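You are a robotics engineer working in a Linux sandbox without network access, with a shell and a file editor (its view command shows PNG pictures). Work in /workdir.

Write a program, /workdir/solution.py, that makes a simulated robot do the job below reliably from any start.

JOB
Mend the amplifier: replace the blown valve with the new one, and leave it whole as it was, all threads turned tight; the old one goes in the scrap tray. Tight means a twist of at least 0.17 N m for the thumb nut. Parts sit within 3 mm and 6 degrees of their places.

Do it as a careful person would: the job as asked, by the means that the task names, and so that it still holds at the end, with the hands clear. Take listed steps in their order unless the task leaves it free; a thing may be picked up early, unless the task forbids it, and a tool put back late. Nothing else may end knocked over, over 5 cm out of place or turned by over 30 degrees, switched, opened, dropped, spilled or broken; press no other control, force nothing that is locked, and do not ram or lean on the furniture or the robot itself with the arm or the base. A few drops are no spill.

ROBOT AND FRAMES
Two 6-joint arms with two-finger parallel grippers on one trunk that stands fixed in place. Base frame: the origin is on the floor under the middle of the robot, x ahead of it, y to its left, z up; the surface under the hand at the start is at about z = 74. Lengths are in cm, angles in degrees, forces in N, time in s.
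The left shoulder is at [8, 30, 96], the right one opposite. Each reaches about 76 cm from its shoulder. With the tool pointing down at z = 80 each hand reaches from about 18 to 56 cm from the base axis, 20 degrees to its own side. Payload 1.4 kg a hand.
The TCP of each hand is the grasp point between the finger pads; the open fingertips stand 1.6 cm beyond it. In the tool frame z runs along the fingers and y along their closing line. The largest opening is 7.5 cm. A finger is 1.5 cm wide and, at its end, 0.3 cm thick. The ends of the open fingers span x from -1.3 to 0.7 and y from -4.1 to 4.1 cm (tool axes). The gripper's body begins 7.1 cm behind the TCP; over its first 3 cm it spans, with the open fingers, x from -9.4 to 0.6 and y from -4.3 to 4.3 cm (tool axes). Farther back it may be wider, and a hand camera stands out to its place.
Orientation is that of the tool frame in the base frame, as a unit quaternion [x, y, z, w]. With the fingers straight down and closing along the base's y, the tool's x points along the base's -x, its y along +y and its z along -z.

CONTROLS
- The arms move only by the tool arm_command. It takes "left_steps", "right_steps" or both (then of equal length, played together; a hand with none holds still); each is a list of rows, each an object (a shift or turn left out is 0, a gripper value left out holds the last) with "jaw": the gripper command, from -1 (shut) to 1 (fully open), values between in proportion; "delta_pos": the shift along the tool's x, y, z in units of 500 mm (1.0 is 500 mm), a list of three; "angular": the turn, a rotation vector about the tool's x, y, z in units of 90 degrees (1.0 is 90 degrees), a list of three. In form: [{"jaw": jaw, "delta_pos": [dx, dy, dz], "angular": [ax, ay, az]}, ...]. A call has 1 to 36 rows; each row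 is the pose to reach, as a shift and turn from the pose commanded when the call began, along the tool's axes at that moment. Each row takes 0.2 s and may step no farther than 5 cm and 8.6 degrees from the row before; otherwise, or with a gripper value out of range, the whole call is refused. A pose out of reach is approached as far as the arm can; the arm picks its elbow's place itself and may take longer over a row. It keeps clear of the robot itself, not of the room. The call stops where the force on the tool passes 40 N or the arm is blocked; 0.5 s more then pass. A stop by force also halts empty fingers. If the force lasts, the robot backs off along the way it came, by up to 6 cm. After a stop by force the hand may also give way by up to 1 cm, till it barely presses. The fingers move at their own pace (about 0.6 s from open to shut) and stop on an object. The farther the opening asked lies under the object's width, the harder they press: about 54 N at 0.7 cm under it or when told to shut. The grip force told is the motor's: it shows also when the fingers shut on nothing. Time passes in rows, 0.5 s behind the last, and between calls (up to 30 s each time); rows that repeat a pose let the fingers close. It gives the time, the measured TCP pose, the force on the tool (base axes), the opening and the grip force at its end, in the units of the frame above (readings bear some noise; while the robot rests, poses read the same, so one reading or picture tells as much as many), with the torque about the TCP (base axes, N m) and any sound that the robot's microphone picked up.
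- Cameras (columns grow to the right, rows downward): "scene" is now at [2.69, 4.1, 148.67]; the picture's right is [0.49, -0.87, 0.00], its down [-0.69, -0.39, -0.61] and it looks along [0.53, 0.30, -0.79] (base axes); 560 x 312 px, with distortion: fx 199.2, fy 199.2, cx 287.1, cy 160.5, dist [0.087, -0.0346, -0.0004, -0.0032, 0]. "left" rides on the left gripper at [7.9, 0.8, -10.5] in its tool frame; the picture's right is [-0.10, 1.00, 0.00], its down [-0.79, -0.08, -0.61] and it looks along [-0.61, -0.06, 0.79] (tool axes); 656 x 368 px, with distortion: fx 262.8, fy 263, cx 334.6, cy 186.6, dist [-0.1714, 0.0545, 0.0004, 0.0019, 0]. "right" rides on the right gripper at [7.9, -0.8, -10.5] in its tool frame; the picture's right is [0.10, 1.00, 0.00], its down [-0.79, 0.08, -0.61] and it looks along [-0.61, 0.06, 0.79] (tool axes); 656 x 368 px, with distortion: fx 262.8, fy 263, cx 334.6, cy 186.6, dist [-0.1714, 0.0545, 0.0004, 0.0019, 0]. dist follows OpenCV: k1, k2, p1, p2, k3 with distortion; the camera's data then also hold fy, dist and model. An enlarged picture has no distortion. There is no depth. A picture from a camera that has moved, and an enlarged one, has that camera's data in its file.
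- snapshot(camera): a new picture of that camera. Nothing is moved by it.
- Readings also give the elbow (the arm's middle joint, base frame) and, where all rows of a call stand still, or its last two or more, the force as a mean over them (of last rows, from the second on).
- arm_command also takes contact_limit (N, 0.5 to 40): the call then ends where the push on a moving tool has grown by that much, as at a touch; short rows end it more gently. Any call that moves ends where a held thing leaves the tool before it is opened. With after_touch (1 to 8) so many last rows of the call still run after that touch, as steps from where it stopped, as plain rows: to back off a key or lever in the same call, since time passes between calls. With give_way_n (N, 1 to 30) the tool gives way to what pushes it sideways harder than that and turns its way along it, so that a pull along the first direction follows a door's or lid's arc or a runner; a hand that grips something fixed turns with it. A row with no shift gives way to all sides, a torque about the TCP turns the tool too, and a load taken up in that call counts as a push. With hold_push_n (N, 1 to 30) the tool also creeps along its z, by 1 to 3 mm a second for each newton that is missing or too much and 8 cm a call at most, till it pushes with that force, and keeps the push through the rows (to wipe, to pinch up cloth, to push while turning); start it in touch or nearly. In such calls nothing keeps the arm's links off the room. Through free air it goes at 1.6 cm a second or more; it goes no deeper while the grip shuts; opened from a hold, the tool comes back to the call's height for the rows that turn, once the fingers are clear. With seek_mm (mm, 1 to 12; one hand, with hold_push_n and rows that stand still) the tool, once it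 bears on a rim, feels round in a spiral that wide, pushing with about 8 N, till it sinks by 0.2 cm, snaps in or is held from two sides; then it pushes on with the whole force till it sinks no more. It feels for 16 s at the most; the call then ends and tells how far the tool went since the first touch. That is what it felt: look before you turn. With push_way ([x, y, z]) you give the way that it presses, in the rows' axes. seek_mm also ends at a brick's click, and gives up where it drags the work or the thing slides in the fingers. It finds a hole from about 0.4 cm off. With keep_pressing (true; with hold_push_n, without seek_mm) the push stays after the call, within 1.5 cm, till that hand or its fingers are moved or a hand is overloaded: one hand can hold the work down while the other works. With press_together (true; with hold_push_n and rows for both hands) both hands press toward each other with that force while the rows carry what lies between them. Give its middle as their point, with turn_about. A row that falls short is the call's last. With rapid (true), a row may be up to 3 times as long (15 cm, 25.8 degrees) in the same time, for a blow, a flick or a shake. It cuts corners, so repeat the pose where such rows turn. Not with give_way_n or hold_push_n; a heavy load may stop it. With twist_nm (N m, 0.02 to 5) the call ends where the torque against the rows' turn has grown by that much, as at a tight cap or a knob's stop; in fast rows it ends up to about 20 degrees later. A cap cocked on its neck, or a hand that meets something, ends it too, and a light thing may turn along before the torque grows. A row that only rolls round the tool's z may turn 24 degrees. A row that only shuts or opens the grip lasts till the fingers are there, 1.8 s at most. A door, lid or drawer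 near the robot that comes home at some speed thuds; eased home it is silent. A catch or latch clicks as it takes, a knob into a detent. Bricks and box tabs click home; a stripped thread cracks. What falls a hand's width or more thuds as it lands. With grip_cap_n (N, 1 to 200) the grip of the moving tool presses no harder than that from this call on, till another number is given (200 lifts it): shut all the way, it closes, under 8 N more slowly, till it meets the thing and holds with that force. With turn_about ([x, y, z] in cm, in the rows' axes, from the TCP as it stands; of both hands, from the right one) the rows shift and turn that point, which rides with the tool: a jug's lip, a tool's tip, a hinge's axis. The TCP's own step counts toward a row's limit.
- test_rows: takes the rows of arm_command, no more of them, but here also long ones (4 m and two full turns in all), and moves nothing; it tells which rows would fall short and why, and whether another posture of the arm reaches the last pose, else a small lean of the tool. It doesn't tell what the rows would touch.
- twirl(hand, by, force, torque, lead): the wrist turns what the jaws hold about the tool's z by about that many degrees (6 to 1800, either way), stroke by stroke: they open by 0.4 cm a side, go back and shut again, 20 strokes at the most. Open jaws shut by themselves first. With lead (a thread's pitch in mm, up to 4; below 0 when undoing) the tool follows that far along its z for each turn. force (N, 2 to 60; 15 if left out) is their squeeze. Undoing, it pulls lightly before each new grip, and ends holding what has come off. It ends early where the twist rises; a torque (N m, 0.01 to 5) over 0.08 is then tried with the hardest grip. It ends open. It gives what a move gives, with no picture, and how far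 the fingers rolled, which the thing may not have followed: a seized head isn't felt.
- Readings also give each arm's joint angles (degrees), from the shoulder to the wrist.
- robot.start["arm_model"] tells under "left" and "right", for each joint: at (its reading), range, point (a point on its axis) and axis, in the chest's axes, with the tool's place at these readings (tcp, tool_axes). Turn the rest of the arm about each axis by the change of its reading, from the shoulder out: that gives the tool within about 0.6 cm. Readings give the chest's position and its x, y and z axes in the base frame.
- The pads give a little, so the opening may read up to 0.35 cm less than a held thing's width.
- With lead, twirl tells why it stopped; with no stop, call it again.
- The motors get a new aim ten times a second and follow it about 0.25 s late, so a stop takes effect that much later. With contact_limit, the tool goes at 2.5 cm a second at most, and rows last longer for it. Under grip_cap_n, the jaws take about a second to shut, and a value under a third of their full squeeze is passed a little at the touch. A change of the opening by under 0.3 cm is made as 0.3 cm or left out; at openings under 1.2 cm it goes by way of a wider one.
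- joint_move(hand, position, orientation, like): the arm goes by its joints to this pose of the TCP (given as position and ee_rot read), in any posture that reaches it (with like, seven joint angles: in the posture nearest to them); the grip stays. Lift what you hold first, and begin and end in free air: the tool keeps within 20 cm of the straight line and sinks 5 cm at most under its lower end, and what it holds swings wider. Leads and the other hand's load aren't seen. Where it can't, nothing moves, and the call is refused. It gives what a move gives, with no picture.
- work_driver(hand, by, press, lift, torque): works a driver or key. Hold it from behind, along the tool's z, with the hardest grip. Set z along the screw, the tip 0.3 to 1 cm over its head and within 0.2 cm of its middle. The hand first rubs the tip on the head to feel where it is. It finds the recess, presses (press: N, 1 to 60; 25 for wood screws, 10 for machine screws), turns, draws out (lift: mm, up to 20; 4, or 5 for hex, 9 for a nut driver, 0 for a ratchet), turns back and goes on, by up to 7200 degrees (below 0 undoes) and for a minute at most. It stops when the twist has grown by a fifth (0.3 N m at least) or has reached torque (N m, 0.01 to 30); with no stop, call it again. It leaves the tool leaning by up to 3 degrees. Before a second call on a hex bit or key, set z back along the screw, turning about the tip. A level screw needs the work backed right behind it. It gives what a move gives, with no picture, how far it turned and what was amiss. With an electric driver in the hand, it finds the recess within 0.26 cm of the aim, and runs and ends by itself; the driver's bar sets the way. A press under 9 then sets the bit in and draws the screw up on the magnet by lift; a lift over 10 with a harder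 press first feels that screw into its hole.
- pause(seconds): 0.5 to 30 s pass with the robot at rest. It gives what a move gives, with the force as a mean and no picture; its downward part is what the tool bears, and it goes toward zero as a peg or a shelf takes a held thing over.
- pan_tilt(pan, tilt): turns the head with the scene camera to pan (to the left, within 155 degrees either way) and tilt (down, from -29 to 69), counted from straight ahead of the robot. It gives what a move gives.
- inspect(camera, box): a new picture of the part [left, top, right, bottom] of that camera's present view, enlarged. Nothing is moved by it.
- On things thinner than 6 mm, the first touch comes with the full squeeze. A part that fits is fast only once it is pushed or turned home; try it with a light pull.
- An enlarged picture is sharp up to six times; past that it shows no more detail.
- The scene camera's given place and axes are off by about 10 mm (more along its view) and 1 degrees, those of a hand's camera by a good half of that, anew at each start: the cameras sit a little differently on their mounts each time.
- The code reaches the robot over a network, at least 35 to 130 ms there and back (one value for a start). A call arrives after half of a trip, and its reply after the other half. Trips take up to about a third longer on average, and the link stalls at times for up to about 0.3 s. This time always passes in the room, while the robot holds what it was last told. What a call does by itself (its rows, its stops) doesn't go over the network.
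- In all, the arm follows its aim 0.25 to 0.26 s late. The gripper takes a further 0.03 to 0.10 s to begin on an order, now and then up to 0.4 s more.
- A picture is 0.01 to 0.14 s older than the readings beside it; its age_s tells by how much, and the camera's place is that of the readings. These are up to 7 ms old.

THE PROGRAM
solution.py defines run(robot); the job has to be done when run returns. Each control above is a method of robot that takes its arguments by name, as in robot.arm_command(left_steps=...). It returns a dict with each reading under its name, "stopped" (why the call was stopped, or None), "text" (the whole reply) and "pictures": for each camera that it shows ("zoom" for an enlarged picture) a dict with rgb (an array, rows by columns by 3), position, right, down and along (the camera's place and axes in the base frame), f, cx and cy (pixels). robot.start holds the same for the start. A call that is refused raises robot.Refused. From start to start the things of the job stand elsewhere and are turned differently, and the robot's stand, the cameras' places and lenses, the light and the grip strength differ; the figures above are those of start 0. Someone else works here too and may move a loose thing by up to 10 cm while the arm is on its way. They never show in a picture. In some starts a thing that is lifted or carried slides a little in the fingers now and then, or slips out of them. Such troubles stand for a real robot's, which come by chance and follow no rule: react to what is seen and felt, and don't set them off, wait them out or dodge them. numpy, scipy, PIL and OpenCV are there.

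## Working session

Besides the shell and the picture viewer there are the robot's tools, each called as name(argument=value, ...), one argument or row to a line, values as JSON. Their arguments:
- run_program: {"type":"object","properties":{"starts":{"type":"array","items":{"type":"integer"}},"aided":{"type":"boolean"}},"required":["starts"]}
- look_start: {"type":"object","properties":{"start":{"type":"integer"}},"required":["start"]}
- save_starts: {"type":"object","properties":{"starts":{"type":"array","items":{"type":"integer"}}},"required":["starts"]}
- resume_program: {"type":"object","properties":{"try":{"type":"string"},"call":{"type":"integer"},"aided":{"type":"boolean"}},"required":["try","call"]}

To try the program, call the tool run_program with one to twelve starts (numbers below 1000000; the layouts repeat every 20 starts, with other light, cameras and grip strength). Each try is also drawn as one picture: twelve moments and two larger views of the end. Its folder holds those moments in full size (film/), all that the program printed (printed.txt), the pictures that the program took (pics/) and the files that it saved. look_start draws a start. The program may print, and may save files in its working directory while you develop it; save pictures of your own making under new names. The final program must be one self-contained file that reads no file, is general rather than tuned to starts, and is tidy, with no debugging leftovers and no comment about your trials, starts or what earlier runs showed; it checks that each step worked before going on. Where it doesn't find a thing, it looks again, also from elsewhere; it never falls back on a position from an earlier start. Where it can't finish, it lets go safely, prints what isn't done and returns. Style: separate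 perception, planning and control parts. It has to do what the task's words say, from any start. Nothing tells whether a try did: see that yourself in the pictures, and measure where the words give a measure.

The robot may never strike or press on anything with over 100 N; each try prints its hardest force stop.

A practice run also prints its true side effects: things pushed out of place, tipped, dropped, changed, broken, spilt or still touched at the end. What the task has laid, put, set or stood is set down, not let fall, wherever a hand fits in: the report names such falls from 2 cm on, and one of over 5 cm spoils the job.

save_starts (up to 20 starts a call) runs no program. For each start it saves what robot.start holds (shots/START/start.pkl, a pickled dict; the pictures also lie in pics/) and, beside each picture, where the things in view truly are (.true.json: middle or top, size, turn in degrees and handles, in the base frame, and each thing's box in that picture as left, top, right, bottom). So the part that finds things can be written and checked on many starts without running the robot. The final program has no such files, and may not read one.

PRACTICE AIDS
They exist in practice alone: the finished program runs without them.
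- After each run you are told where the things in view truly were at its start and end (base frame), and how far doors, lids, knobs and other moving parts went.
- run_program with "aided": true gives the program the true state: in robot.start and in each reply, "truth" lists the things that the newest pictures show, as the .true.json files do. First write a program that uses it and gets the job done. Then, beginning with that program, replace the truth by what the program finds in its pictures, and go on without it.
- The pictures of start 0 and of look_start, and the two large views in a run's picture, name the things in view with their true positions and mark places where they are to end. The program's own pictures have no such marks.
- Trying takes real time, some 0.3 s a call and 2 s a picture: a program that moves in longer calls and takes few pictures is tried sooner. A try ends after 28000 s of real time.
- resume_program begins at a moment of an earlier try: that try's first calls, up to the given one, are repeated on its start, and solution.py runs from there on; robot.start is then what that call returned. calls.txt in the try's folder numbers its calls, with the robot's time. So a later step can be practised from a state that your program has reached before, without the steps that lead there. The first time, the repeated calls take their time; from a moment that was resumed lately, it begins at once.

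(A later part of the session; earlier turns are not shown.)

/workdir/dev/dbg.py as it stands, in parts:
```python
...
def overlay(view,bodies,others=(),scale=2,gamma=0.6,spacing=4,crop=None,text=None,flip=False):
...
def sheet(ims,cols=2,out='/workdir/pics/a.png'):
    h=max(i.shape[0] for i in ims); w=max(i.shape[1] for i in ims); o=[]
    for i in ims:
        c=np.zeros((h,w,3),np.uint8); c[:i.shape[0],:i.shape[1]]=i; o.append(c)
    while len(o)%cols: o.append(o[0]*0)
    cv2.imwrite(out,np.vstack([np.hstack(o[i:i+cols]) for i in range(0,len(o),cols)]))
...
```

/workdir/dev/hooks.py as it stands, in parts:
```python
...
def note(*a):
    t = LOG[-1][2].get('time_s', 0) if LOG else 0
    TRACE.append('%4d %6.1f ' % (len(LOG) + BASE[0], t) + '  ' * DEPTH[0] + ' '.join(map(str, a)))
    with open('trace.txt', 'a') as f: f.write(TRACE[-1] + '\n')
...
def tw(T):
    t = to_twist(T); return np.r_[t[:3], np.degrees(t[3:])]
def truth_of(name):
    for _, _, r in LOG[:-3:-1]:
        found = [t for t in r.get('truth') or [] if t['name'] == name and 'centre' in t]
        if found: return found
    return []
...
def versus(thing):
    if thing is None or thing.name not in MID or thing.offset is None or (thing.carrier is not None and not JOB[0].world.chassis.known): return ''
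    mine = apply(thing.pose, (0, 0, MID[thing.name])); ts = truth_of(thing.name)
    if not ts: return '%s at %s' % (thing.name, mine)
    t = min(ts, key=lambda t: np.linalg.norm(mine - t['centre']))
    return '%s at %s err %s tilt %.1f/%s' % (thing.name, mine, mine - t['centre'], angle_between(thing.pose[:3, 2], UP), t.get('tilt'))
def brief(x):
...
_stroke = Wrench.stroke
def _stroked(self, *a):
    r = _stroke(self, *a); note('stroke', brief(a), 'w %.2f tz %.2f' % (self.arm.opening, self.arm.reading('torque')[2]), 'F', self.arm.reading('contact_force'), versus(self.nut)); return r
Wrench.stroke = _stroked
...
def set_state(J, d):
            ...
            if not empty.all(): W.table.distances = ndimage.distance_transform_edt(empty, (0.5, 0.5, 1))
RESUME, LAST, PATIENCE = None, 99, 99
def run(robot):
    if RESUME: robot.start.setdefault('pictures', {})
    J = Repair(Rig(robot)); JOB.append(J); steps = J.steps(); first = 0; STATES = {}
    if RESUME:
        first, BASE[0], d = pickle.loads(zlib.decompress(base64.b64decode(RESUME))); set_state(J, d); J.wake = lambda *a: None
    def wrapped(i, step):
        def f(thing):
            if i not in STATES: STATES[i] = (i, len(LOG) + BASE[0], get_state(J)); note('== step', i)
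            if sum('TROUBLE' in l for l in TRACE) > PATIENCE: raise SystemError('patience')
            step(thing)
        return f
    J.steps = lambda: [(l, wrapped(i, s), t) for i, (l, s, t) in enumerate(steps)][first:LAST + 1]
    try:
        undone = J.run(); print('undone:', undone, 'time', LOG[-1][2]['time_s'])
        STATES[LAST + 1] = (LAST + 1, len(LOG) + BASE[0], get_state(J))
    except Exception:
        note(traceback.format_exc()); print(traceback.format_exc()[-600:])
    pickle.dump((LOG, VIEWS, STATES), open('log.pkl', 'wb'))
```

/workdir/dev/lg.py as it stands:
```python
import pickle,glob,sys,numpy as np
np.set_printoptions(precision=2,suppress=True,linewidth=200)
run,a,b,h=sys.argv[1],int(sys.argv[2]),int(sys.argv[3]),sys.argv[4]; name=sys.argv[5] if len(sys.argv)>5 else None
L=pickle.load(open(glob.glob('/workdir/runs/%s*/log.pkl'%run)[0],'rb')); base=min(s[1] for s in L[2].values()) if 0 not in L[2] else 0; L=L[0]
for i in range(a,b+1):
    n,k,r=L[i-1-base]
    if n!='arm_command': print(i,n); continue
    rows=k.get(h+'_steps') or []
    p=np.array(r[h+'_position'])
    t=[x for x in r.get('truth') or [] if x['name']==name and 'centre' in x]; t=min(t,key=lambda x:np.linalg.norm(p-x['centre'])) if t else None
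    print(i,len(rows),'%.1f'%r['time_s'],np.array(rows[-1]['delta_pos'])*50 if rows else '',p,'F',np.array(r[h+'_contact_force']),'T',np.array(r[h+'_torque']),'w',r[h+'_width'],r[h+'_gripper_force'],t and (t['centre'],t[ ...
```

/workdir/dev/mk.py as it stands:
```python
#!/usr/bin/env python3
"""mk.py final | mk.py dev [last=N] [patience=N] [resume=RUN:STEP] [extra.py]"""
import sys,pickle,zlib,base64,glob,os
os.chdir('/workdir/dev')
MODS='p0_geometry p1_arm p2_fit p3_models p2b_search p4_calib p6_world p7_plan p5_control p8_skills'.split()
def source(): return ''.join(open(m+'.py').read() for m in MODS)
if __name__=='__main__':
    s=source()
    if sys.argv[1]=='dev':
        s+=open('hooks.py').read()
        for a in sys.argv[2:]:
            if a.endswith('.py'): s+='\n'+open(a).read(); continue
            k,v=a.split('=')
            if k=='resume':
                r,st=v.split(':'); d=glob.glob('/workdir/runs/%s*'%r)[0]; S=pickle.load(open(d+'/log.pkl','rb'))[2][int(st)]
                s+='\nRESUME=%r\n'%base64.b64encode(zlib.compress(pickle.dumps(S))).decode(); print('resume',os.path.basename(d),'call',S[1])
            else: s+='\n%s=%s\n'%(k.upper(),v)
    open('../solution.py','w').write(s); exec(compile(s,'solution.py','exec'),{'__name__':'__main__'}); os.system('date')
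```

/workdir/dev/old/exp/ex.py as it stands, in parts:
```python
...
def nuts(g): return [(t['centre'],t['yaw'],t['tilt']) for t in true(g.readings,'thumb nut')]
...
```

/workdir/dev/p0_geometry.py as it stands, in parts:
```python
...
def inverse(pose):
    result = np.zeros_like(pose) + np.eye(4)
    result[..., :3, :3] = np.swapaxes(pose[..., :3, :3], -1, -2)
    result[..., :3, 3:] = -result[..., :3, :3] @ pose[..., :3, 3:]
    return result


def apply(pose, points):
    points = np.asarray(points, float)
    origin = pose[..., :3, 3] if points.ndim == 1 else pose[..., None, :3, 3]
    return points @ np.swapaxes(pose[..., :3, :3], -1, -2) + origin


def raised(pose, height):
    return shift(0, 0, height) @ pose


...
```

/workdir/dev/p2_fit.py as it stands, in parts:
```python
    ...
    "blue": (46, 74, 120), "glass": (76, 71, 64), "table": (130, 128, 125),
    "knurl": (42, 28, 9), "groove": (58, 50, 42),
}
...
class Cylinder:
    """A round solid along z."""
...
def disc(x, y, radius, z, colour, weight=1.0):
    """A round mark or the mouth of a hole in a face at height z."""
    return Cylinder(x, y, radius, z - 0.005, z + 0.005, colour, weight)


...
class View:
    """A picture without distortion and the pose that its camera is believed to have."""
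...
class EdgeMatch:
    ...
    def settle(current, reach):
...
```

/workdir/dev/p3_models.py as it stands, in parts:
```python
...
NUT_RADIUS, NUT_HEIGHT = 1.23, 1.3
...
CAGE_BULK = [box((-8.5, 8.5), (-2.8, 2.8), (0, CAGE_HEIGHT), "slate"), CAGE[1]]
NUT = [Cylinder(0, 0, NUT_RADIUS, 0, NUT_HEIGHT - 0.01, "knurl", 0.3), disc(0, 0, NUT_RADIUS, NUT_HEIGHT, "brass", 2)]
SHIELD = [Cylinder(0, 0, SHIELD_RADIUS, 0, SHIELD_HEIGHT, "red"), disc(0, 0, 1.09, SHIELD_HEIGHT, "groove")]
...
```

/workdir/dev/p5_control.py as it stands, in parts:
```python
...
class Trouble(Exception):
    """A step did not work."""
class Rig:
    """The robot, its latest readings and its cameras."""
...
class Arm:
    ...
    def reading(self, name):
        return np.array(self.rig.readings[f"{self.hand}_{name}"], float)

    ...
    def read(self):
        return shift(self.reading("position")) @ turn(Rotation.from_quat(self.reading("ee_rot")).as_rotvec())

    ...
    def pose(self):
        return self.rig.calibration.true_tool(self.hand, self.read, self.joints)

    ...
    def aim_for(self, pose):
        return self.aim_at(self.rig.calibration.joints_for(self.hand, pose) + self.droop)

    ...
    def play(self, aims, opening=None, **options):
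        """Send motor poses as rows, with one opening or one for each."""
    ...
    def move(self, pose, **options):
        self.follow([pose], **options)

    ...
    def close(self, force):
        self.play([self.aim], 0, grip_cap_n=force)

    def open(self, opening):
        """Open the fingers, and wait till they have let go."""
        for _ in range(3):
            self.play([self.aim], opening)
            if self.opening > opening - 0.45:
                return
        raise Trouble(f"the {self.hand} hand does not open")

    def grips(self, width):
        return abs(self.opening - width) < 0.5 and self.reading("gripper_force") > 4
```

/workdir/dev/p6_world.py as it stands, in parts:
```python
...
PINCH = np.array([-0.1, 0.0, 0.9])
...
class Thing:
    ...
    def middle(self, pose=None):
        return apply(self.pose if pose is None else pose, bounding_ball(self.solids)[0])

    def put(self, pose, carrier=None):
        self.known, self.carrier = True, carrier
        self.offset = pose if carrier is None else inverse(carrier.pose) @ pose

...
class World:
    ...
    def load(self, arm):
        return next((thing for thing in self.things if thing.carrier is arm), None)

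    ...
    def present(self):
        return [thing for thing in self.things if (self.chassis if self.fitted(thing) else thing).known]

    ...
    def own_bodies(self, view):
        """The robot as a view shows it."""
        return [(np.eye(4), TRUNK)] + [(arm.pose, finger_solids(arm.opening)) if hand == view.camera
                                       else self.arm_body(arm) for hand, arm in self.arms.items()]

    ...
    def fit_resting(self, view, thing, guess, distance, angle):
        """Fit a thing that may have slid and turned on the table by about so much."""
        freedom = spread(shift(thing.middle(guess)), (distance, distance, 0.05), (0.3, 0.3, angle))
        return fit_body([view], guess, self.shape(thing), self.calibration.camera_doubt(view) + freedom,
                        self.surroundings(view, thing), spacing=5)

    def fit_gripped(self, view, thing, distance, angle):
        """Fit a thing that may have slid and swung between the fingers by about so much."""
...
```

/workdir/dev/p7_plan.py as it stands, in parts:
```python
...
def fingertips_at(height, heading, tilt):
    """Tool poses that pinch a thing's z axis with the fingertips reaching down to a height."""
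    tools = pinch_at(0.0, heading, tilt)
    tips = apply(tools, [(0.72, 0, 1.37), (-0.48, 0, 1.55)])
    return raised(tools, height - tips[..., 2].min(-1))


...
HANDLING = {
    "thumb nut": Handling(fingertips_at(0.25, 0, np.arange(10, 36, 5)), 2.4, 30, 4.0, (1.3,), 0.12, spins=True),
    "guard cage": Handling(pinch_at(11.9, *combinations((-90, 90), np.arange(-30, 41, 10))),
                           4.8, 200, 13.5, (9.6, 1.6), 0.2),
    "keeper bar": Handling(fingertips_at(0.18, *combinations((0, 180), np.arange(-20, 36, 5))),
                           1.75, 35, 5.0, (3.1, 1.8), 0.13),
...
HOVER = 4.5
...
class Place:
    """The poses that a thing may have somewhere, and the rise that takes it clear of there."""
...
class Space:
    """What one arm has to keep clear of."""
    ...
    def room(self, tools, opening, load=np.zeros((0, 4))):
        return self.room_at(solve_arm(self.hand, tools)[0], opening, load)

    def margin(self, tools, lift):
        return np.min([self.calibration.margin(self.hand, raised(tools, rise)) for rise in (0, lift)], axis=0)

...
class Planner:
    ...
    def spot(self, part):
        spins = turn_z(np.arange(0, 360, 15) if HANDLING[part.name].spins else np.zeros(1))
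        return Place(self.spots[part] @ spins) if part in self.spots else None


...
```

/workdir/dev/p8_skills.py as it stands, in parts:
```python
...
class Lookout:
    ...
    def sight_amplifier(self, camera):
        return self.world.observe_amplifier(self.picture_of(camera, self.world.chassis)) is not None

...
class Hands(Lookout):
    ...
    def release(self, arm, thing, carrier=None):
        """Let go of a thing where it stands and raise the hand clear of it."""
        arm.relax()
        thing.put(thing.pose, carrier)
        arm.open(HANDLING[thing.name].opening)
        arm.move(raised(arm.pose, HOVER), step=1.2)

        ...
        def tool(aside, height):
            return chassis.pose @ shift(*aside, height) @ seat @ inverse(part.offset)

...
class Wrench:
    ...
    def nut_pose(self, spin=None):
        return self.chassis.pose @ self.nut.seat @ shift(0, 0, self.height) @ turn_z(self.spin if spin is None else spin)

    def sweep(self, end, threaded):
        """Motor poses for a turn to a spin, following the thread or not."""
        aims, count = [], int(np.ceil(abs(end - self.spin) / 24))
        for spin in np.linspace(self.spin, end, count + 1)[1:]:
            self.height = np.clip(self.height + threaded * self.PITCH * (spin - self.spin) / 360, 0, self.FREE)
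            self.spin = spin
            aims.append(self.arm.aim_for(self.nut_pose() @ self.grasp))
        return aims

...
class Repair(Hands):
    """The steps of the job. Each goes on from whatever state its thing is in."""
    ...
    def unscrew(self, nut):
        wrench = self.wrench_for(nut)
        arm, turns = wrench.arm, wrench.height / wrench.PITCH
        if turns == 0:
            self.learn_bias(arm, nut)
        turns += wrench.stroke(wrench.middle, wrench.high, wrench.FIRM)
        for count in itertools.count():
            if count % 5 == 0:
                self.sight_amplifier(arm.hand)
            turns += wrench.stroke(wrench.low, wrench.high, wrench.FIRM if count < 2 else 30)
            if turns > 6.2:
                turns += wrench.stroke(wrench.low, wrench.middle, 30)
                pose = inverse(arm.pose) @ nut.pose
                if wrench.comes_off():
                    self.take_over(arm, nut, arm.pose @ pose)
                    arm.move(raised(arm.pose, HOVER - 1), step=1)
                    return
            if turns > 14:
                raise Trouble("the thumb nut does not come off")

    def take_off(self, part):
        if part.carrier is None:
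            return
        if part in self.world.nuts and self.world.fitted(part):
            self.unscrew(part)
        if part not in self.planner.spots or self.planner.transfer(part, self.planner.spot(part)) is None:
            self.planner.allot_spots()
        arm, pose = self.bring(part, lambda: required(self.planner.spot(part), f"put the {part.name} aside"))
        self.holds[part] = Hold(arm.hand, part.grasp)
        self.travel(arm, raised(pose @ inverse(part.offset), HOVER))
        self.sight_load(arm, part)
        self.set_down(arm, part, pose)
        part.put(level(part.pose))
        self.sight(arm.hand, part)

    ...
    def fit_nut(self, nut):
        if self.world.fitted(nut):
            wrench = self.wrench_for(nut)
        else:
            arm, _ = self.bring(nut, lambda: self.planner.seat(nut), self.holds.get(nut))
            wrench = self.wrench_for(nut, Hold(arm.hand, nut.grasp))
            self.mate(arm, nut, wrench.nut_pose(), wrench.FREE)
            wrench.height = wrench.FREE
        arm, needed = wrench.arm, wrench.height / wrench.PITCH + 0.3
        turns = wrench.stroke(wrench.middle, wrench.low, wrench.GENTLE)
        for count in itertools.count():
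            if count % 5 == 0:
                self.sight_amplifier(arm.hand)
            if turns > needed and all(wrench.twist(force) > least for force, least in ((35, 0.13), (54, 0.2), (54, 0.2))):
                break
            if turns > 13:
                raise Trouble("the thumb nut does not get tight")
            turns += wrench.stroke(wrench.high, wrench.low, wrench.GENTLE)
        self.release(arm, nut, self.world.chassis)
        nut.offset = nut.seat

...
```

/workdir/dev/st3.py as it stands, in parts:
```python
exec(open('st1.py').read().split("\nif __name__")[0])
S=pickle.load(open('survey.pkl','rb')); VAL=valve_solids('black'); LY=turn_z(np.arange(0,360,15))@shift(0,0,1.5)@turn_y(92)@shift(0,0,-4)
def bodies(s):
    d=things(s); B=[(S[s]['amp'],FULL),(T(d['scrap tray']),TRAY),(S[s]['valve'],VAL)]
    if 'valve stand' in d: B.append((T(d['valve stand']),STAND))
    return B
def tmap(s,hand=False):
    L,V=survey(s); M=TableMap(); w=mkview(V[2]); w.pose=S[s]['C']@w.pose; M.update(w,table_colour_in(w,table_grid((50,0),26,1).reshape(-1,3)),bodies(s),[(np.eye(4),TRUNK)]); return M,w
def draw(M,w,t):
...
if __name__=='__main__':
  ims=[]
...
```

```bash
cd /workdir/dev && python3 lg.py 020_start6 43 51 left "thumb nut"; grep -v "observe_amp\|travel" ../runs/020_start14/trace.txt | cut -c1-170 | sed -n '/allot/,$p' | head -32;  (OMP_NUM_THREADS=1 timeout 550 python3 pl1.py 2>&1 | cut -c1-170)
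```

```text
43 1 68.9 [0.09 0.1  0.14] [43.6  24.91 91.45] F [ 0.  -1.4  4.4] T [-0.03  0.    0.05] w 3.78 0.1 ([43.5, 24.7, 90.6], -100.0, 0)  
44 1 70.6 [0. 0. 0.] [43.62 24.97 91.49] F [1.2 0.2 4.9] T [-0.14  0.05  0.04] w 2.4 32.0 ([43.5, 24.7, 90.6], -100.0, 0)  
45 inspect
46 inspect
47 8 73.6 [-0.19 -0.56 -0.02] [43.25 24.5  91.52] F [-6.9  0.8  0.5] T [ 0.06 -0.26 -0.12] w 2.38 53.0 ([43.5, 24.7, 90.7], 12.0, 0)  
48 inspect
49 26 80.2 [-0.14  0.22 -0.01] [44.97 23.77 91.36] F [-6.2  0.1 -0.7] T [-0.04 -0.19 -0.14] w 0.0 41.2 ([43.5, 24.7, 90.7], 0.0, 0)  
50 5 81.8 [ 0.99 -1.44 -1.07] [45.18 23.71 91.42] F [ 5.1 -2.2  0.6] T [0.1  0.06 0.06] w 0.0 41.4 ([43.5, 24.7, 90.7], 0.0, 0)  
51 1 82.8 [0. 0. 0.] [46.7  23.96 91.53] F [ 2.4  0.3 -1.9] T [ 0.03  0.05 -0.04] w 3.48 0.1 ([43.5, 24.7, 90.7], -1.0, 0)  
  35    0.0   allot_spots() -> None  cpu 1.6
  35    0.0 == step 1
  35    0.0 take_off(thumb nut)
  35    0.0   unscrew(thumb nut)
  35    0.0     strokes(thumb nut, None) -> (l0,335,565)  
  35    0.0     grasp(thumb nut, l0, @[46.8 15.7 90. ])
  44   65.2       close 30 width 2.42 grip 26.1
  44   65.2       -> True thumb nut at [46.8  15.72 90.66] err [-1.    0.32  0.06] tilt 0.0/0 
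  46    0.0     fit_gripped(view46, thumb nut, 0.25, 2.50) -> fit 0.80/164  
  46    0.0     bias [-0.02  0.01  0.04 -0.08 -0.32  0.01] thumb nut at [46.79 15.73 90.66] err [-1.01  0.33  0.06] tilt 0.0/0
  47   68.5     stroke (450.00,565,200) w 2.38 tz -0.12 F [ 9.  -2.1  4.2] thumb nut at [46.79 15.73 90.69] err [-1.01  0.33 -0.01] tilt 0.0/0
  49   75.0     stroke (335,565,200) w 2.26 tz -0.11 F [-1.   1.7  1.1] thumb nut at [46.78 15.74 90.76] err [-1.02  0.34  0.06] tilt 0.0/0
  50   81.2     stroke (335,565,200) w 2.30 tz -0.08 F [-11.3   4.4  -1.5] thumb nut at [46.78 15.74 90.82] err [-1.02  0.34  0.02] tilt 0.0/0
  51   88.0     stroke (335,565,30) w 2.42 tz -0.10 F [-11.5   4.6   0.3] thumb nut at [46.78 15.74 90.88] err [-1.02  0.34 -0.02] tilt 0.0/0
  52   94.6     stroke (335,565,30) w 2.34 tz -0.12 F [-7.6  2.7 -2.2] thumb nut at [46.78 15.74 90.95] err [-1.02  0.34  0.05] tilt 0.0/0
  53  101.0     stroke (335,565,30) w 2.34 tz -0.10 F [ 8.6 -2.   3.2] thumb nut at [46.78 15.74 91.01] err [-1.02  0.34  0.01] tilt 0.0/0
  55  107.8     stroke (335,565,30) w 2.38 tz -0.07 F [-11.3   3.9  -0.2] thumb nut at [46.78 15.74 91.08] err [-1.02  0.34 -0.02] tilt 0.0/0
  56  114.5     stroke (335,565,30) w 2.34 tz -0.11 F [-10.5   3.5  -3.8] thumb nut at [46.78 15.74 91.14] err [-1.02  0.34  0.04] tilt 0.0/0
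  57  121.1     stroke (335,565,30) w 2.38 tz -0.07 F [-8.9  3.3 -4.1] thumb nut at [46.78 15.74 91.2 ] err [-1.02  0.34  0.  ] tilt 0.0/0
  58  128.6     stroke (335,565,30) w 2.38 tz -0.01 F [-3.6  0.7 -0.6] thumb nut at [46.78 15.74 91.26] err [-1.02  0.34 -0.04] tilt 0.0/0
  59  135.2     stroke (335,565,30) w 2.34 tz -0.10 F [-5.3  2.   0.6] thumb nut at [46.78 15.74 91.26] err [-1.02  0.34 -0.04] tilt 0.0/0
  60  140.8     stroke (335,450.00,30) w 2.42 tz -0.07 F [-12.1   4.   -4.3] thumb nut at [46.78 15.74 91.26] err [-1.02  0.34 -0.04] tilt 0.0/1
  61  142.2     comes_off() -> True  
  62  143.6   transfer(thumb nut, .) -> None  
  62  143.6     transfer(new valve, ., (thumb nut,thumb nut,guard cage,keeper bar)) -> r9 cost 16.3  
  62  143.6     strokes(thumb nut) -> (l0,320,545)  
  62  143.6   allot_spots() -> None  cpu 1.6
  62  143.6   bring(thumb nut, .)
  62  143.6     transfer(thumb nut, .) -> None  
  62  143.6     !! TROUBLE found no way to move the thumb nut
  62  143.6 recover(thumb nut)
  62  143.6   back_off()
tables 1.6
21 old l(5.5,-15) 14.9 | new NONE | [('l', 10, 230), ('l', 10, 225)] 5 1.1 0.1 1.8
22 old l(5.5,30) 11.0 | new r(4.1,75) 29.7 | [('l', 10, 230), ('l', 10, 225)] 5 1.0 0.1 2.7
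23 old r(5.5,30) 7.8 | new r(2.1,120)>l(5.5,15) 19.7 | [('l', 10, 225), ('l', 10, 225)] 5 1.2 0.2 2.2
24 old r(5.5,-15) 9.9 | new r(2.1,-75)>l(5.5,30) 21.7 | [('r', 35, 135), ('r', 10, 225)] 5 1.0 0.1 1.6
25 old r(5.5,-30) 14.2 | new NONE | [('l', 10, 225), ('l', 10, 225)] 5 1.0 0.1 2.1
26 old l(5.5,30) 9.1 | new r(2.1,105)>l(5.5,15) 14.5 | [('l', 10, 225), ('l', 10, 225)] 5 1.4 0.1 1.5
27 old l(5.5,15)>r(2.1,105) 15.2 | new r(2.1,-60)>l(5.5,45) 25.9 | [('l', 10, 225), ('l', 30, 145)] 5 0.8 0.1 2.2
28 old l(5.5,30) 10.0 | new l(5.5,-60)>r(2.1,-90)>l(5.5,15) 30.2 | [('l', 10, 225), ('l', 10, 225)] 5 0.8 0.1 1.5
29 old l(5.5,-15) 17.9 | new l(5.5,-45) 21.3 | [('l', 10, 225), ('l', 20, 150)] 5 1.3 0.1 2.4
30 old r(5.5,-30) 7.4 | new r(5.5,-45) 11.0 | [('r', 10, 195), ('r', 10, 225)] 5 0.7 0.1 1.5
31 old l(5.5,-15) 16.1 | new l(4.1,105)>r(2.1,165)>l(5.5,15) 43.6 | [('l', 10, 225), ('l', 15, 160)] 5 1.4 0.1 2.8
32 old l(5.5,15)>r(2.1,150) 22.3 | new r(5.5,75) 20.5 | [('l', 10, 225), ('l', 10, 180)] 5 0.7 0.1 1.8
33 old l(5.5,30) 9.6 | new r(2.1,-75)>l(5.5,15) 15.2 | [('l', 10, 225), ('l', 10, 230)] 5 1.2 0.1 2.1
34 old r(5.5,30) 8.2 | new r(5.5,-45) 18.8 | [('l', 10, 225), ('l', 10, 185)] 5 1.7 0.1 1.7
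35 old r(5.5,30) 7.8 | new r(2.1,-60) 19.8 | [('r', 20, 135), ('r', 10, 225)] 5 0.8 0.1 2.4
36 old l(5.5,30) 14.0 | new r(2.1,135)>l(5.5,15) 15.7 | [('l', 10, 225), ('l', 10, 225)] 5 1.0 0.1 1.4
37 old l(5.5,-30) 10.0 | new r(2.1,105)>l(5.5,15) 14.5 | [('l', 10, 225), ('l', 15, 165)] 5 1.1 0.1 2.8
38 old l(5.5,-15) 12.4 | new r(2.1,135)>l(5.5,15) 28.4 | [('l', 10, 225), ('l', 15, 155)] 5 1.4 0.1 2.0
39 old r(5.5,30) 11.1 | new r(5.5,-45)>l(2.1,150)>r(5.5,30) 32.6 | [('l', 10, 230), ('l', 10, 180)] 5 1.3 0.2 1.8
40 old l(5.5,15)>r(2.1,105) 14.5 | new NONE | [('l', 10, 225), ('l', 10, 215)] 5 1.5 0.1 1.9
```

```bash
cd /workdir/dev && sed -i "s/    t = LOG\[-1\]\[2\].get('time_s', 0) if LOG else 0/    t = JOB[0].rig.readings.get('time_s', 0)/" hooks.py && cat > rp.py <<'EOF'
"""replay helper: J=at(run,n) -> Repair object in the state of picture n (table from step states); view(n)"""
import sys,pickle,glob,os,time
sys.path.insert(0,'/workdir/dev'); import mk
exec(mk.source()); exec(open('/workdir/dev/dbg.py').read())
_h=open('/workdir/dev/hooks.py').read(); exec('def everything'+_h.split('def everything')[1].split('RESUME, LAST')[0])
class Fake:
    class Refused(Exception): pass
    def __init__(s,r): s.start=dict(r,pictures={})
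_cache={}
def log(run):
    if run not in _cache: _cache[run]=pickle.load(open(sorted(glob.glob('/workdir/runs/%s*/log.pkl'%run))[-1],'rb'))
    return _cache[run]
def at(run,n):
    L,V,S=log(run); v=[x for x in V if x['n']<=n][-1]; J=Repair(Rig(Fake(v['readings'])))
    st=[s for s in S.values() if s[1]<=n and 'heights' in s[2]['table']]; d=dict(v['state']); d['table']=max(st,key=lambda s:s[1])[2]['table'] if st else None
    set_state(J,d)
    w=View(dict(rgb=cv2.imdecode(v['jpg'],1),f=v['f'],cx=v['centre'][0]+.5,cy=v['centre'][1]+.5,position=[0,0,0],along=[0,0,1],right=[1,0,0]),v['pose']); w.reported=v['reported']; w.camera=v['camera']; w.joints=v['joints']; w.n=v['n']; w.truth=v['truth']
    return J,w
def shown(J,w,things=None,**k):
    W=J.world; things=W.present() if things is None else things
    return overlay(w,[(t.pose,t.solids) for t in things],W.own_bodies(w)+[(t.pose,t.solids) for t in W.present() if t not in things],text=str(w.n),**k)
EOF
cat > t.py <<'EOF'
exec(open('rp.py').read())
J,w=at('020_start14',70); W,P=J.world,J.planner; n=W.nuts[0]
print(w.n,n.carrier, tw(n.offset@HANDLING[n.name].grasps[0]), {k.name:v[:3,3] for k,v in P.spots.items()})
pl=P.spot(n); tools=pl.poses@inverse(n.offset); sp=Space(W,'left',[n]); print(sp.room(tools,3.75),sp.margin(tools,4.5))
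EOF
OMP_NUM_THREADS=1 python3 t.py
```

```text
68 <__main__.Arm object at 0x7f83a59774d0> [-0.12 -0.   -0.34 -0.   -0.31 -0.  ] {'guard cage': array([49., 34., 74.]), 'valve shield': array([42., 28., 74.]), 'keeper bar': array([61., 35., 74.]), 'thumb nut': array([40., -7., 74.])}
[ 0.14  0.1  -0.17 -0.21 -0.23 -0.08  0.07 -0.18 -0.21 -0.2  -0.06  0.14  0.14  0.14 -0.86 -2.13 -1.5  -1.93 -4.36 -2.6  -0.13  0.14  0.14  0.14] [ 24.59  24.57  24.53  24.37  21.8   11.44  -3.85 -19.13 -34.36 -49.55 -59.38 -44.21 -29.01 -13.76   1.53  16.82  22.7   24.48  24.54  24.58  24.59  24.59  24.59  24.59]
```

```bash
cd /workdir/dev && cat > t.py <<'EOF'
exec(open('rp.py').read())
ims=[]
for n in (46,64,70,80):
    J,w=at('020_start2',n); W=J.world; t=W.nuts[n==80]
    if n==70: t.put(W.fit_resting(w,t,t.pose,.6,4).pose)
    ims.append(shown(J,w,[t],scale=1,spacing=6))
sheet(ims,2)
EOF
OMP_NUM_THREADS=1 python3 t.py
```

```text
(no output)
```

View /workdir/pics/a.png

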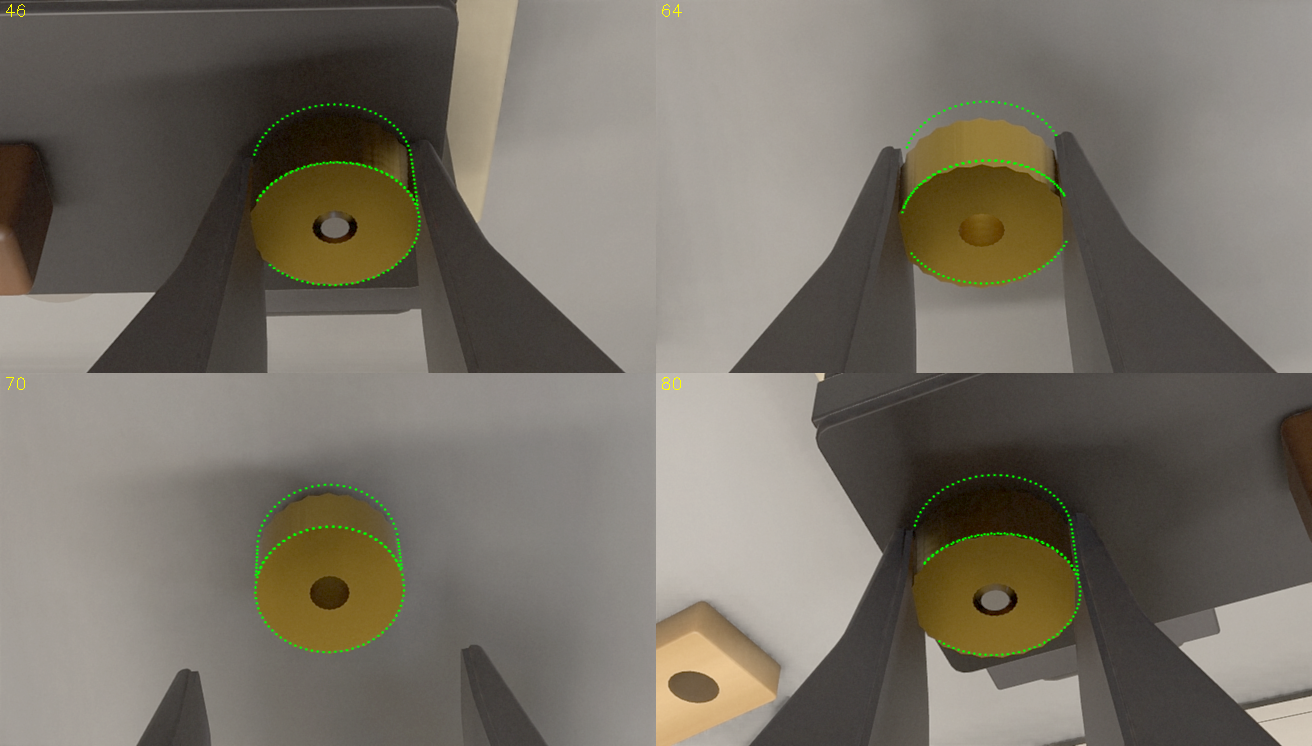

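```bash
cd /workdir/dev && cat > ed.py <<'EOF'
def sub(f,a,b,count=1):
    s=open('/workdir/dev/'+f).read()
    assert s.count(a)>=1,(f,'missing',a[:70])
    assert count==0 or s.count(a)==count,(f,s.count(a),a[:70])
    open('/workdir/dev/'+f,'w').write(s.replace(a,b))
def between(f,a,b,new):
    s=open('/workdir/dev/'+f).read(); assert s.count(a)==1,(f,s.count(a),a); i=s.index(a); j=s.index(b,i+1) if b else len(s)
    open('/workdir/dev/'+f,'w').write(s[:i]+new+s[j:])
EOF
cat > t.py <<'EOF'
from ed import *
sub('p2_fit.py','"knurl": (42, 28, 9)','"knurl": (112, 80, 24)')
sub('p3_models.py','''NUT = [Cylinder(0, 0, NUT_RADIUS, 0, NUT_HEIGHT - 0.01, "knurl", 0.3), disc(0, 0, NUT_RADIUS, NUT_HEIGHT, "brass", 2)]''',
'''NUT = [Cylinder(0, 0, NUT_RADIUS, 0.27, NUT_HEIGHT - 0.01, "knurl", 0.3), Cylinder(0, 0, 0.7, 0, 0.27, "knurl", 0),
       disc(0, 0, NUT_RADIUS, NUT_HEIGHT, "brass", 2), disc(0, 0, 0.365, NUT_HEIGHT + 0.01, "knurl", 1.5)]''')
sub('p7_plan.py','return Place(self.spots[part] @ spins) if part in self.spots else None','return Place(raised(self.spots[part], 0.4) @ spins) if part in self.spots else None')
between('p8_skills.py','    def sweep(self, end, threaded):','\n\n# =====','''    def tool(self):
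        return self.nut_pose() @ self.grasp

    def sweep(self, end, threaded, pull=0.0):
        """Motor poses for a turn to a spin, following the thread or not."""
        aims, count = [], max(1, int(np.ceil(abs(end - self.spin) / 24)))
        for spin in np.linspace(self.spin, end, count + 1)[1:]:
            self.height = np.clip(self.height + threaded * self.PITCH * (spin - self.spin) / 360, 0, self.FREE)
            self.spin = spin
            aims.append(self.arm.aim_for(raised(self.tool(), pull)))
        return aims

    def wind_back(self, spin):
        """Open the fingers and turn them to a spin."""
        self.arm.open(self.handling.opening - 0.1)
        self.arm.play(self.sweep(spin, False), rapid=True)
        self.arm.settle(self.tool(), PINCH, 0.15, 3.0, tries=1)

    def stroke(self, end, force, pull=0.0):
        """Grip the nut and turn it to a spin. Returns the number of turns."""
        turns = abs(end - self.spin) / 360
        self.arm.play([self.arm.aim] * 2 + self.sweep(end, True, pull), 0, rapid=True, grip_cap_n=force)
        self.nut.put(self.nut_pose(), self.chassis)
        if not self.arm.grips(self.handling.width):
            raise Trouble("the fingers lost the thumb nut")
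        return turns

    def comes_off(self):
        """Pull lightly, and take the nut away if it follows."""
        self.arm.move(raised(self.tool(), 2.0), step=0.5, rest=1)
        if self.arm.pose[2, 3] < self.tool()[2, 3] + 0.9:
            self.arm.move(raised(self.tool(), 0.2), step=0.5)
            return False
        self.arm.play(self.sweep(self.middle, False, pull=2.2), rapid=True)
        self.arm.move(raised(self.tool(), HOVER), step=1.2)
        self.nut.put(self.arm.pose @ inverse(self.grasp), self.arm)
        return True

    def twist(self, force):
        """The torque that a short clockwise turn from a fresh grip meets, beyond the joints' friction."""
        self.arm.open(self.handling.opening - 0.1)
        self.arm.play(self.sweep(self.middle + 22, False) + self.sweep(self.middle + 12, False), rapid=True)
        friction = self.arm.reading("torque")[2]
        self.arm.close(force)
        self.arm.play(self.sweep(self.middle, True) + 2 * self.sweep(self.middle - 12, True), rapid=True)
        return self.arm.reading("torque")[2] - friction
''')
between('p8_skills.py','        turns += wrench.stroke(wrench.middle, wrench.high, wrench.FIRM)','    def take_off','''        for count in itertools.count():
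            if count:
                wrench.wind_back(wrench.low)
            if count % 5 == 1:
                self.sight_amplifier(arm.hand)
            last = turns + (wrench.high - wrench.spin) / 360 > 5.7
            turns += wrench.stroke(wrench.high, wrench.FIRM if count < 2 else 30, pull=0.7 * last)
            if last and wrench.comes_off():
                return
            if turns > 12:
                raise Trouble("the thumb nut does not come off")

''')
between('p8_skills.py','        turns = wrench.stroke(wrench.middle, wrench.low, wrench.GENTLE)','        self.release(arm, nut','''        turns = 0.0
        for count in itertools.count():
            if count:
                wrench.wind_back(wrench.high)
            if count % 5 == 1:
                self.sight_amplifier(arm.hand)
            turns += wrench.stroke(wrench.low, wrench.GENTLE)
            if turns > needed and all(wrench.twist(force) > least for force, least in ((35, 0.13), (54, 0.2), (54, 0.2))):
                break
            if turns > 13:
                raise Trouble("the thumb nut does not get tight")
''')
EOF
python3 t.py; cat > t.py <<'EOF'
exec(open('rp.py').read())
ims=[]
for n in (46,64,70,80):
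    J,w=at('020_start2',n); W=J.world; t=W.nuts[n==80]; t.bias=np.eye(4); p=t.pose
    f=W.fit_resting(w,t,t.pose,.6,4) if n==70 else W.fit_gripped(w,t,.25,2.5); t.put(f.pose); print(n,f.support,f.amount,tw(inverse(p)@f.pose))
    ims.append(shown(J,w,[t],scale=1,spacing=6))
sheet(ims,2)
EOF
OMP_NUM_THREADS=1 python3 t.py; ./mk.py dev patience=2
```

```text
46 0.7436777759169318 177.62 [ 0.02  0.   -0.02  0.07 -0.39 -0.  ]
64 0.7793034159410582 186.16 [ 0.11 -0.07 -0.02  0.15 -0.29  0.01]
70 0.8124845995893225 197.84000000000003 [ 0.09 -0.05 -0.22 -0.07  0.19 -0.03]
80 0.6989144594007816 160.96 [ 0.01 -0.01  0.04  0.01 -0.4  -0.  ]
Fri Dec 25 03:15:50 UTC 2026
```

run_program(
  starts=[6,3,14,7],
  aided=true,
)

```text
start 6: the program ran to its end; ended at 74 s after 46 calls; force stops 0; side effects: va cage is still touched; va nut0 is still touched; picture: runs/021_start6/film.png
truly, at the start (base frame, cm): valve amplifier middle [46.1, 17.4, 82.6], turned -100.0 degrees; guard cage middle [42.4, 18.0, 85.7], turned -100.0 degrees; new valve middle [50.1, -14.4, 75.5], turned 80.0 degrees; valve shield middle [42.4, 18.0, 83.8], turned -100.0 degrees; thumb nut middle [43.5, 24.7, 90.6], turned -100.0 degrees; thumb nut middle [41.2, 11.3, 90.6], turned -100.0 degrees; scrap tray top [43.1, -5.1, 74.4], turned 7.0 degrees; transistor middle [44.7, -40.0, 74.7], turned -90.0 degrees; white jack socket middle [50.7, -39.8, 74.7], turned -90.0 degrees; transistor middle [38.7, -46.2, 74.7], turned -90.0 degrees; yellow potentiometer middle [44.7, -46.2, 75.7], turned -90.0 degrees; blue potentiometer middle [50.7, -46.2, 75.7], turned -90.0 degrees; valve stand middle [56.9, -15.2, 74.9], turned -90.0 degrees; pedal battery middle [37.7, -53.2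, 74.8], turned -90.0 degrees; circuit board middle [49.2, -53.2, 75.6], turned -90.0 degrees; parts rest middle [49.2, -53.2, 74.6], turned -90.0 degrees
truly, at the end (base frame, cm): valve amplifier middle [46.1, 17.4, 82.6], turned -100.0 degrees; guard cage middle [42.4, 18.0, 85.7], turned -100.0 degrees; new valve middle [50.1, -14.4, 75.5], turned 80.0 degrees; valve shield middle [42.4, 18.0, 83.8], turned -100.0 degrees; thumb nut middle [43.5, 24.7, 90.6], turned -100.0 degrees; thumb nut middle [41.2, 11.3, 90.6], turned -100.0 degrees; scrap tray top [43.1, -5.1, 74.4], turned 7.0 degrees; pedal battery middle [37.7, -53.2, 74.8], turned -90.0 degrees; transistor middle [38.7, -46.2, 74.7], turned -90.0 degrees; scrap tray middle [43.1, -5.1, 75.5], turned -173.0 degrees; yellow potentiometer middle [44.7, -46.2, 75.7], turned -90.0 degrees; circuit board middle [49.2, -53.2, 75.6], turned -90.0 degrees; transistor middle [44.7, -40.0, 74.7], turned -90.0 degrees; parts rest middle [49.2, -53.2, 74.6], turned -90.0 degrees; pedal base middle [49.2, -64.0, 75.0], turned -90.0 degrees; blue potentiometer middle [50.7, -46.2, 75.7], turned -90.0 degrees
thing)
    ~~~~^^^^^^^
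  File "solution.py", line 2534, in g
    try: r = f(self, *a, **k)
             ~^^^^^^^^^^^^^^^
  File "solution.py", line 2330, in take_off
    self.unscrew(part)
    ~~~~~~~~~~~~^^^^^^
  File "solution.py", line 2534, in g
    try: r = f(self, *a, **k)
             ~^^^^^^^^^^^^^^^
  File "solution.py", line 2320, in unscrew
    turns += wrench.stroke(wrench.high, wrench.FIRM if count < 2 else 30, pull=0.7 * last)
             ~~~~~~~~~~~~~^^^^^^^^^^^^^^^^^^^^^^^^^^^^^^^^^^^^^^^^^^^^^^^^^^^^^^^^^^^^^^^^
TypeError: _stroked() got an unexpected keyword argument 'pull'

start 3: the program ran to its end; ended at 70 s after 43 calls; force stops 0; side effects: va nut0 is still touched; picture: runs/021_start3/film.png
truly, at the start (base frame, cm): valve amplifier middle [41.4, 11.6, 82.6], turned -74.0 degrees; guard cage middle [37.7, 10.6, 85.7], turned -74.0 degrees; new valve middle [64.3, -11.8, 75.5], turned 54.0 degrees; valve shield middle [37.7, 10.6, 83.8], turned -74.0 degrees; thumb nut middle [35.9, 17.1, 90.6], turned -74.0 degrees; thumb nut middle [39.6, 4.0, 90.6], turned -74.0 degrees; scrap tray top [37.7, -15.8, 74.4], turned 90.0 degrees; transistor middle [39.7, -40.0, 74.7], turned -90.0 degrees; white jack socket middle [45.7, -39.8, 74.7], turned -90.0 degrees; scrap tray middle [37.7, -15.8, 75.5], turned -90.0 degrees; black jack socket middle [51.7, -40.2, 74.7], turned -90.0 degrees; yellow potentiometer middle [39.7, -46.2, 75.7], turned -90.0 degrees; blue potentiometer middle [45.7, -46.2, 75.7], turned -90.0 degrees; valve stand middle [51.7, -15.2, 74.9], turned -90.0 degrees; red potentiometer middle [51.7, -46.2, 75.7], turned -90.0 degrees; circuit board middle [44.2, -53.2, 75.6], turned -90.0 degrees
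truly, at the end (base frame, cm): valve amplifier middle [41.4, 11.6, 82.6], turned -74.0 degrees; guard cage middle [37.7, 10.6, 85.7], turned -74.0 degrees; new valve middle [64.3, -11.8, 75.5], turned 54.0 degrees; valve shield middle [37.7, 10.6, 83.8], turned -74.0 degrees; thumb nut middle [35.9, 17.1, 90.6], turned -74.0 degrees; thumb nut middle [39.6, 4.0, 90.6], turned -74.0 degrees; scrap tray top [37.7, -15.8, 74.4], turned 90.0 degrees; pedal battery middle [32.7, -53.2, 74.8], turned -90.0 degrees; transistor middle [33.7, -46.2, 74.7], turned -90.0 degrees; yellow potentiometer middle [39.7, -46.2, 75.7], turned -90.0 degrees; leaflet middle [68.5, 15.6, 87.3], turned -85.0 degrees; circuit board middle [44.2, -53.2, 75.6], turned -90.0 degrees; parts rest middle [44.2, -53.2, 74.6], turned -90.0 degrees; pedal base middle [44.2, -64.0, 75.0], turned -90.0 degrees; blue potentiometer middle [45.7, -46.2, 75.7], turned -90.0 degrees; scrap tray middle [37.7, -15.8, 75.5], turned -90.0 degrees
thing)
    ~~~~^^^^^^^
  File "solution.py", line 2534, in g
    try: r = f(self, *a, **k)
             ~^^^^^^^^^^^^^^^
  File "solution.py", line 2330, in take_off
    self.unscrew(part)
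    ~~~~~~~~~~~~^^^^^^
  File "solution.py", line 2534, in g
    try: r = f(self, *a, **k)
             ~^^^^^^^^^^^^^^^
  File "solution.py", line 2320, in unscrew
    turns += wrench.stroke(wrench.high, wrench.FIRM if count < 2 else 30, pull=0.7 * last)
             ~~~~~~~~~~~~~^^^^^^^^^^^^^^^^^^^^^^^^^^^^^^^^^^^^^^^^^^^^^^^^^^^^^^^^^^^^^^^^
TypeError: _stroked() got an unexpected keyword argument 'pull'

start 14: the program ran to its end; ended at 68 s after 46 calls; force stops 0; side effects: va cage is still touched; va nut0 is still touched; picture: runs/021_start14/film.png
truly, at the start (base frame, cm): valve amplifier middle [49.1, 7.7, 82.6], turned -109.0 degrees; guard cage middle [45.5, 9.0, 85.7], turned -109.0 degrees; new valve middle [65.2, 1.6, 75.6], turned -99.0 degrees; valve shield middle [45.5, 9.0, 83.8], turned -109.0 degrees; thumb nut middle [47.8, 15.4, 90.6], turned -109.0 degrees; thumb nut middle [43.3, 2.6, 90.6], turned -109.0 degrees; scrap tray top [52.7, -15.8, 74.4], turned 90.0 degrees; transistor middle [48.7, -46.2, 74.7], turned -90.0 degrees; scrap tray middle [52.7, -15.8, 75.5], turned -90.0 degrees; white jack socket middle [60.7, -39.8, 74.7], turned -90.0 degrees; pedal battery middle [47.7, -53.2, 74.8], turned -90.0 degrees; black jack socket middle [66.7, -40.2, 74.7], turned -90.0 degrees; circuit board middle [59.2, -53.2, 75.6], turned -90.0 degrees; parts rest middle [59.2, -53.2, 74.6], turned -90.0 degrees; valve stand middle [66.7, -15.2, 74.9], turned -90.0 degrees; pedal base middle [59.2, -64.0, 75.0], turned -90.0 degrees
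truly, at the end (base frame, cm): valve amplifier middle [49.1, 7.7, 82.6], turned -109.0 degrees; guard cage middle [45.5, 9.0, 85.7], turned -109.0 degrees; new valve middle [65.2, 1.6, 75.6], turned -99.0 degrees; valve shield middle [45.5, 9.0, 83.8], turned -109.0 degrees; thumb nut middle [47.8, 15.4, 90.6], turned -109.0 degrees; thumb nut middle [43.3, 2.6, 90.6], turned -109.0 degrees; scrap tray top [52.7, -15.8, 74.4], turned 90.0 degrees; pedal battery middle [47.7, -53.2, 74.8], turned -90.0 degrees; scrap tray middle [52.7, -15.8, 75.5], turned -90.0 degrees; transistor middle [48.7, -46.2, 74.7], turned -90.0 degrees; valve stand middle [66.7, -15.2, 74.9], turned -90.0 degrees; leaflet middle [87.8, 14.7, 87.3], turned -107.0 degrees; yellow potentiometer middle [54.7, -46.2, 75.7], turned -90.0 degrees; transistor middle [54.7, -40.0, 74.7], turned -90.0 degrees; circuit board middle [59.2, -53.2, 75.6], turned -90.0 degrees; parts rest middle [59.2, -53.2, 74.6], turned -90.0 degrees
thing)
    ~~~~^^^^^^^
  File "solution.py", line 2534, in g
    try: r = f(self, *a, **k)
             ~^^^^^^^^^^^^^^^
  File "solution.py", line 2330, in take_off
    self.unscrew(part)
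    ~~~~~~~~~~~~^^^^^^
  File "solution.py", line 2534, in g
    try: r = f(self, *a, **k)
             ~^^^^^^^^^^^^^^^
  File "solution.py", line 2320, in unscrew
    turns += wrench.stroke(wrench.high, wrench.FIRM if count < 2 else 30, pull=0.7 * last)
             ~~~~~~~~~~~~~^^^^^^^^^^^^^^^^^^^^^^^^^^^^^^^^^^^^^^^^^^^^^^^^^^^^^^^^^^^^^^^^
TypeError: _stroked() got an unexpected keyword argument 'pull'

start 7: the program ran to its end; ended at 74 s after 45 calls; force stops 0; side effects: va cage is still touched; va nut0 is still touched; picture: runs/021_start7/film.png
truly, at the start (base frame, cm): valve amplifier middle [52.9, 12.4, 82.6], turned -82.0 degrees; guard cage middle [49.1, 11.9, 85.7], turned -82.0 degrees; new valve middle [61.8, -6.6, 75.6], turned 150.0 degrees; valve shield middle [49.1, 11.9, 83.8], turned -82.0 degrees; thumb nut middle [48.2, 18.7, 90.6], turned -82.0 degrees; thumb nut middle [50.0, 5.2, 90.6], turned -82.0 degrees; scrap tray top [42.2, -19.9, 74.4], turned -72.0 degrees; scrap tray middle [42.2, -19.9, 75.5], turned 108.0 degrees; valve stand middle [56.7, -25.2, 74.9], turned -90.0 degrees; transistor middle [44.7, -50.0, 74.7], turned -90.0 degrees; white jack socket middle [50.7, -49.8, 74.7], turned -90.0 degrees; black jack socket middle [56.7, -50.2, 74.7], turned -90.0 degrees; transistor middle [38.7, -56.2, 74.7], turned -90.0 degrees; yellow potentiometer middle [44.7, -56.2, 75.7], turned -90.0 degrees; blue potentiometer middle [50.7, -56.2, 75.7], turned -90.0 degrees; red potentiometer middle [56.7, -56.2, 75.7], turned -90.0 degrees
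truly, at the end (base frame, cm): valve amplifier middle [52.9, 12.4, 82.6], turned -82.0 degrees; guard cage middle [49.1, 11.9, 85.7], turned -82.0 degrees; new valve middle [61.8, -6.6, 75.6], turned 150.0 degrees; valve shield middle [49.1, 11.9, 83.8], turned -82.0 degrees; thumb nut middle [48.2, 18.7, 90.6], turned -83.0 degrees; thumb nut middle [50.0, 5.2, 90.6], turned -82.0 degrees; scrap tray top [42.2, -19.9, 74.4], turned -72.0 degrees; transistor middle [38.7, -56.2, 74.7], turned -90.0 degrees; pedal battery middle [37.7, -63.2, 74.8], turned -90.0 degrees; yellow potentiometer middle [44.7, -56.2, 75.7], turned -90.0 degrees; transistor middle [44.7, -50.0, 74.7], turned -90.0 degrees; circuit board middle [49.2, -63.2, 75.6], turned -90.0 degrees; blue potentiometer middle [50.7, -56.2, 75.7], turned -90.0 degrees; parts rest middle [49.2, -63.2, 74.6], turned -90.0 degrees; white jack socket middle [50.7, -49.8, 74.7], turned -90.0 degrees; leaflet middle [83.3, -2.6, 87.3], turned -82.0 degrees
thing)
    ~~~~^^^^^^^
  File "solution.py", line 2534, in g
    try: r = f(self, *a, **k)
             ~^^^^^^^^^^^^^^^
  File "solution.py", line 2330, in take_off
    self.unscrew(part)
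    ~~~~~~~~~~~~^^^^^^
  File "solution.py", line 2534, in g
    try: r = f(self, *a, **k)
             ~^^^^^^^^^^^^^^^
  File "solution.py", line 2320, in unscrew
    turns += wrench.stroke(wrench.high, wrench.FIRM if count < 2 else 30, pull=0.7 * last)
             ~~~~~~~~~~~~~^^^^^^^^^^^^^^^^^^^^^^^^^^^^^^^^^^^^^^^^^^^^^^^^^^^^^^^^^^^^^^^^
TypeError: _stroked() got an unexpected keyword argument 'pull'
```

```bash
cd /workdir/dev && cat > t.py <<'EOF'
from ed import *
sub('hooks.py','''def _stroked(self, *a):
    r = _stroke(self, *a); note('stroke', brief(a),''','''def _stroked(self, *a, **k):
    e = apply(self.arm.pose, PINCH) - apply(self.tool(), PINCH)
    r = _stroke(self, *a, **k); note('stroke', brief(a), 'off', e,''')
sub('hooks.py',"'F', self.arm.reading('contact_force'), versus(self.nut)); return r","[(t['centre'][2], t['yaw'], t['tilt']) for t in truth_of('thumb nut') if np.linalg.norm(self.nut.middle() - t['centre']) < 3], 'h %.2f' % self.height); return r")
sub('hooks.py',"print(traceback.format_exc()[-600:])","print(traceback.format_exc()[-200:])")
sub('hooks.py',"raise SystemError('patience')","raise Enough()")
sub('hooks.py',"RESUME, LAST, PATIENCE = None, 99, 99","RESUME, LAST, PATIENCE = None, 99, 99\nclass Enough(Exception): pass")
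sub('hooks.py',"    except Exception:\n","    except Enough: print('enough')\n    except Exception:\n")
sub('p7_plan.py','fingertips_at(0.25, 0,','fingertips_at(0.35, 0,')
EOF
python3 t.py; python3 -m pyflakes --version 2>&1 | head -1; ./mk.py dev patience=2
```

```text
python3.13: No module named pyflakes
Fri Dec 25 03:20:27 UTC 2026
```

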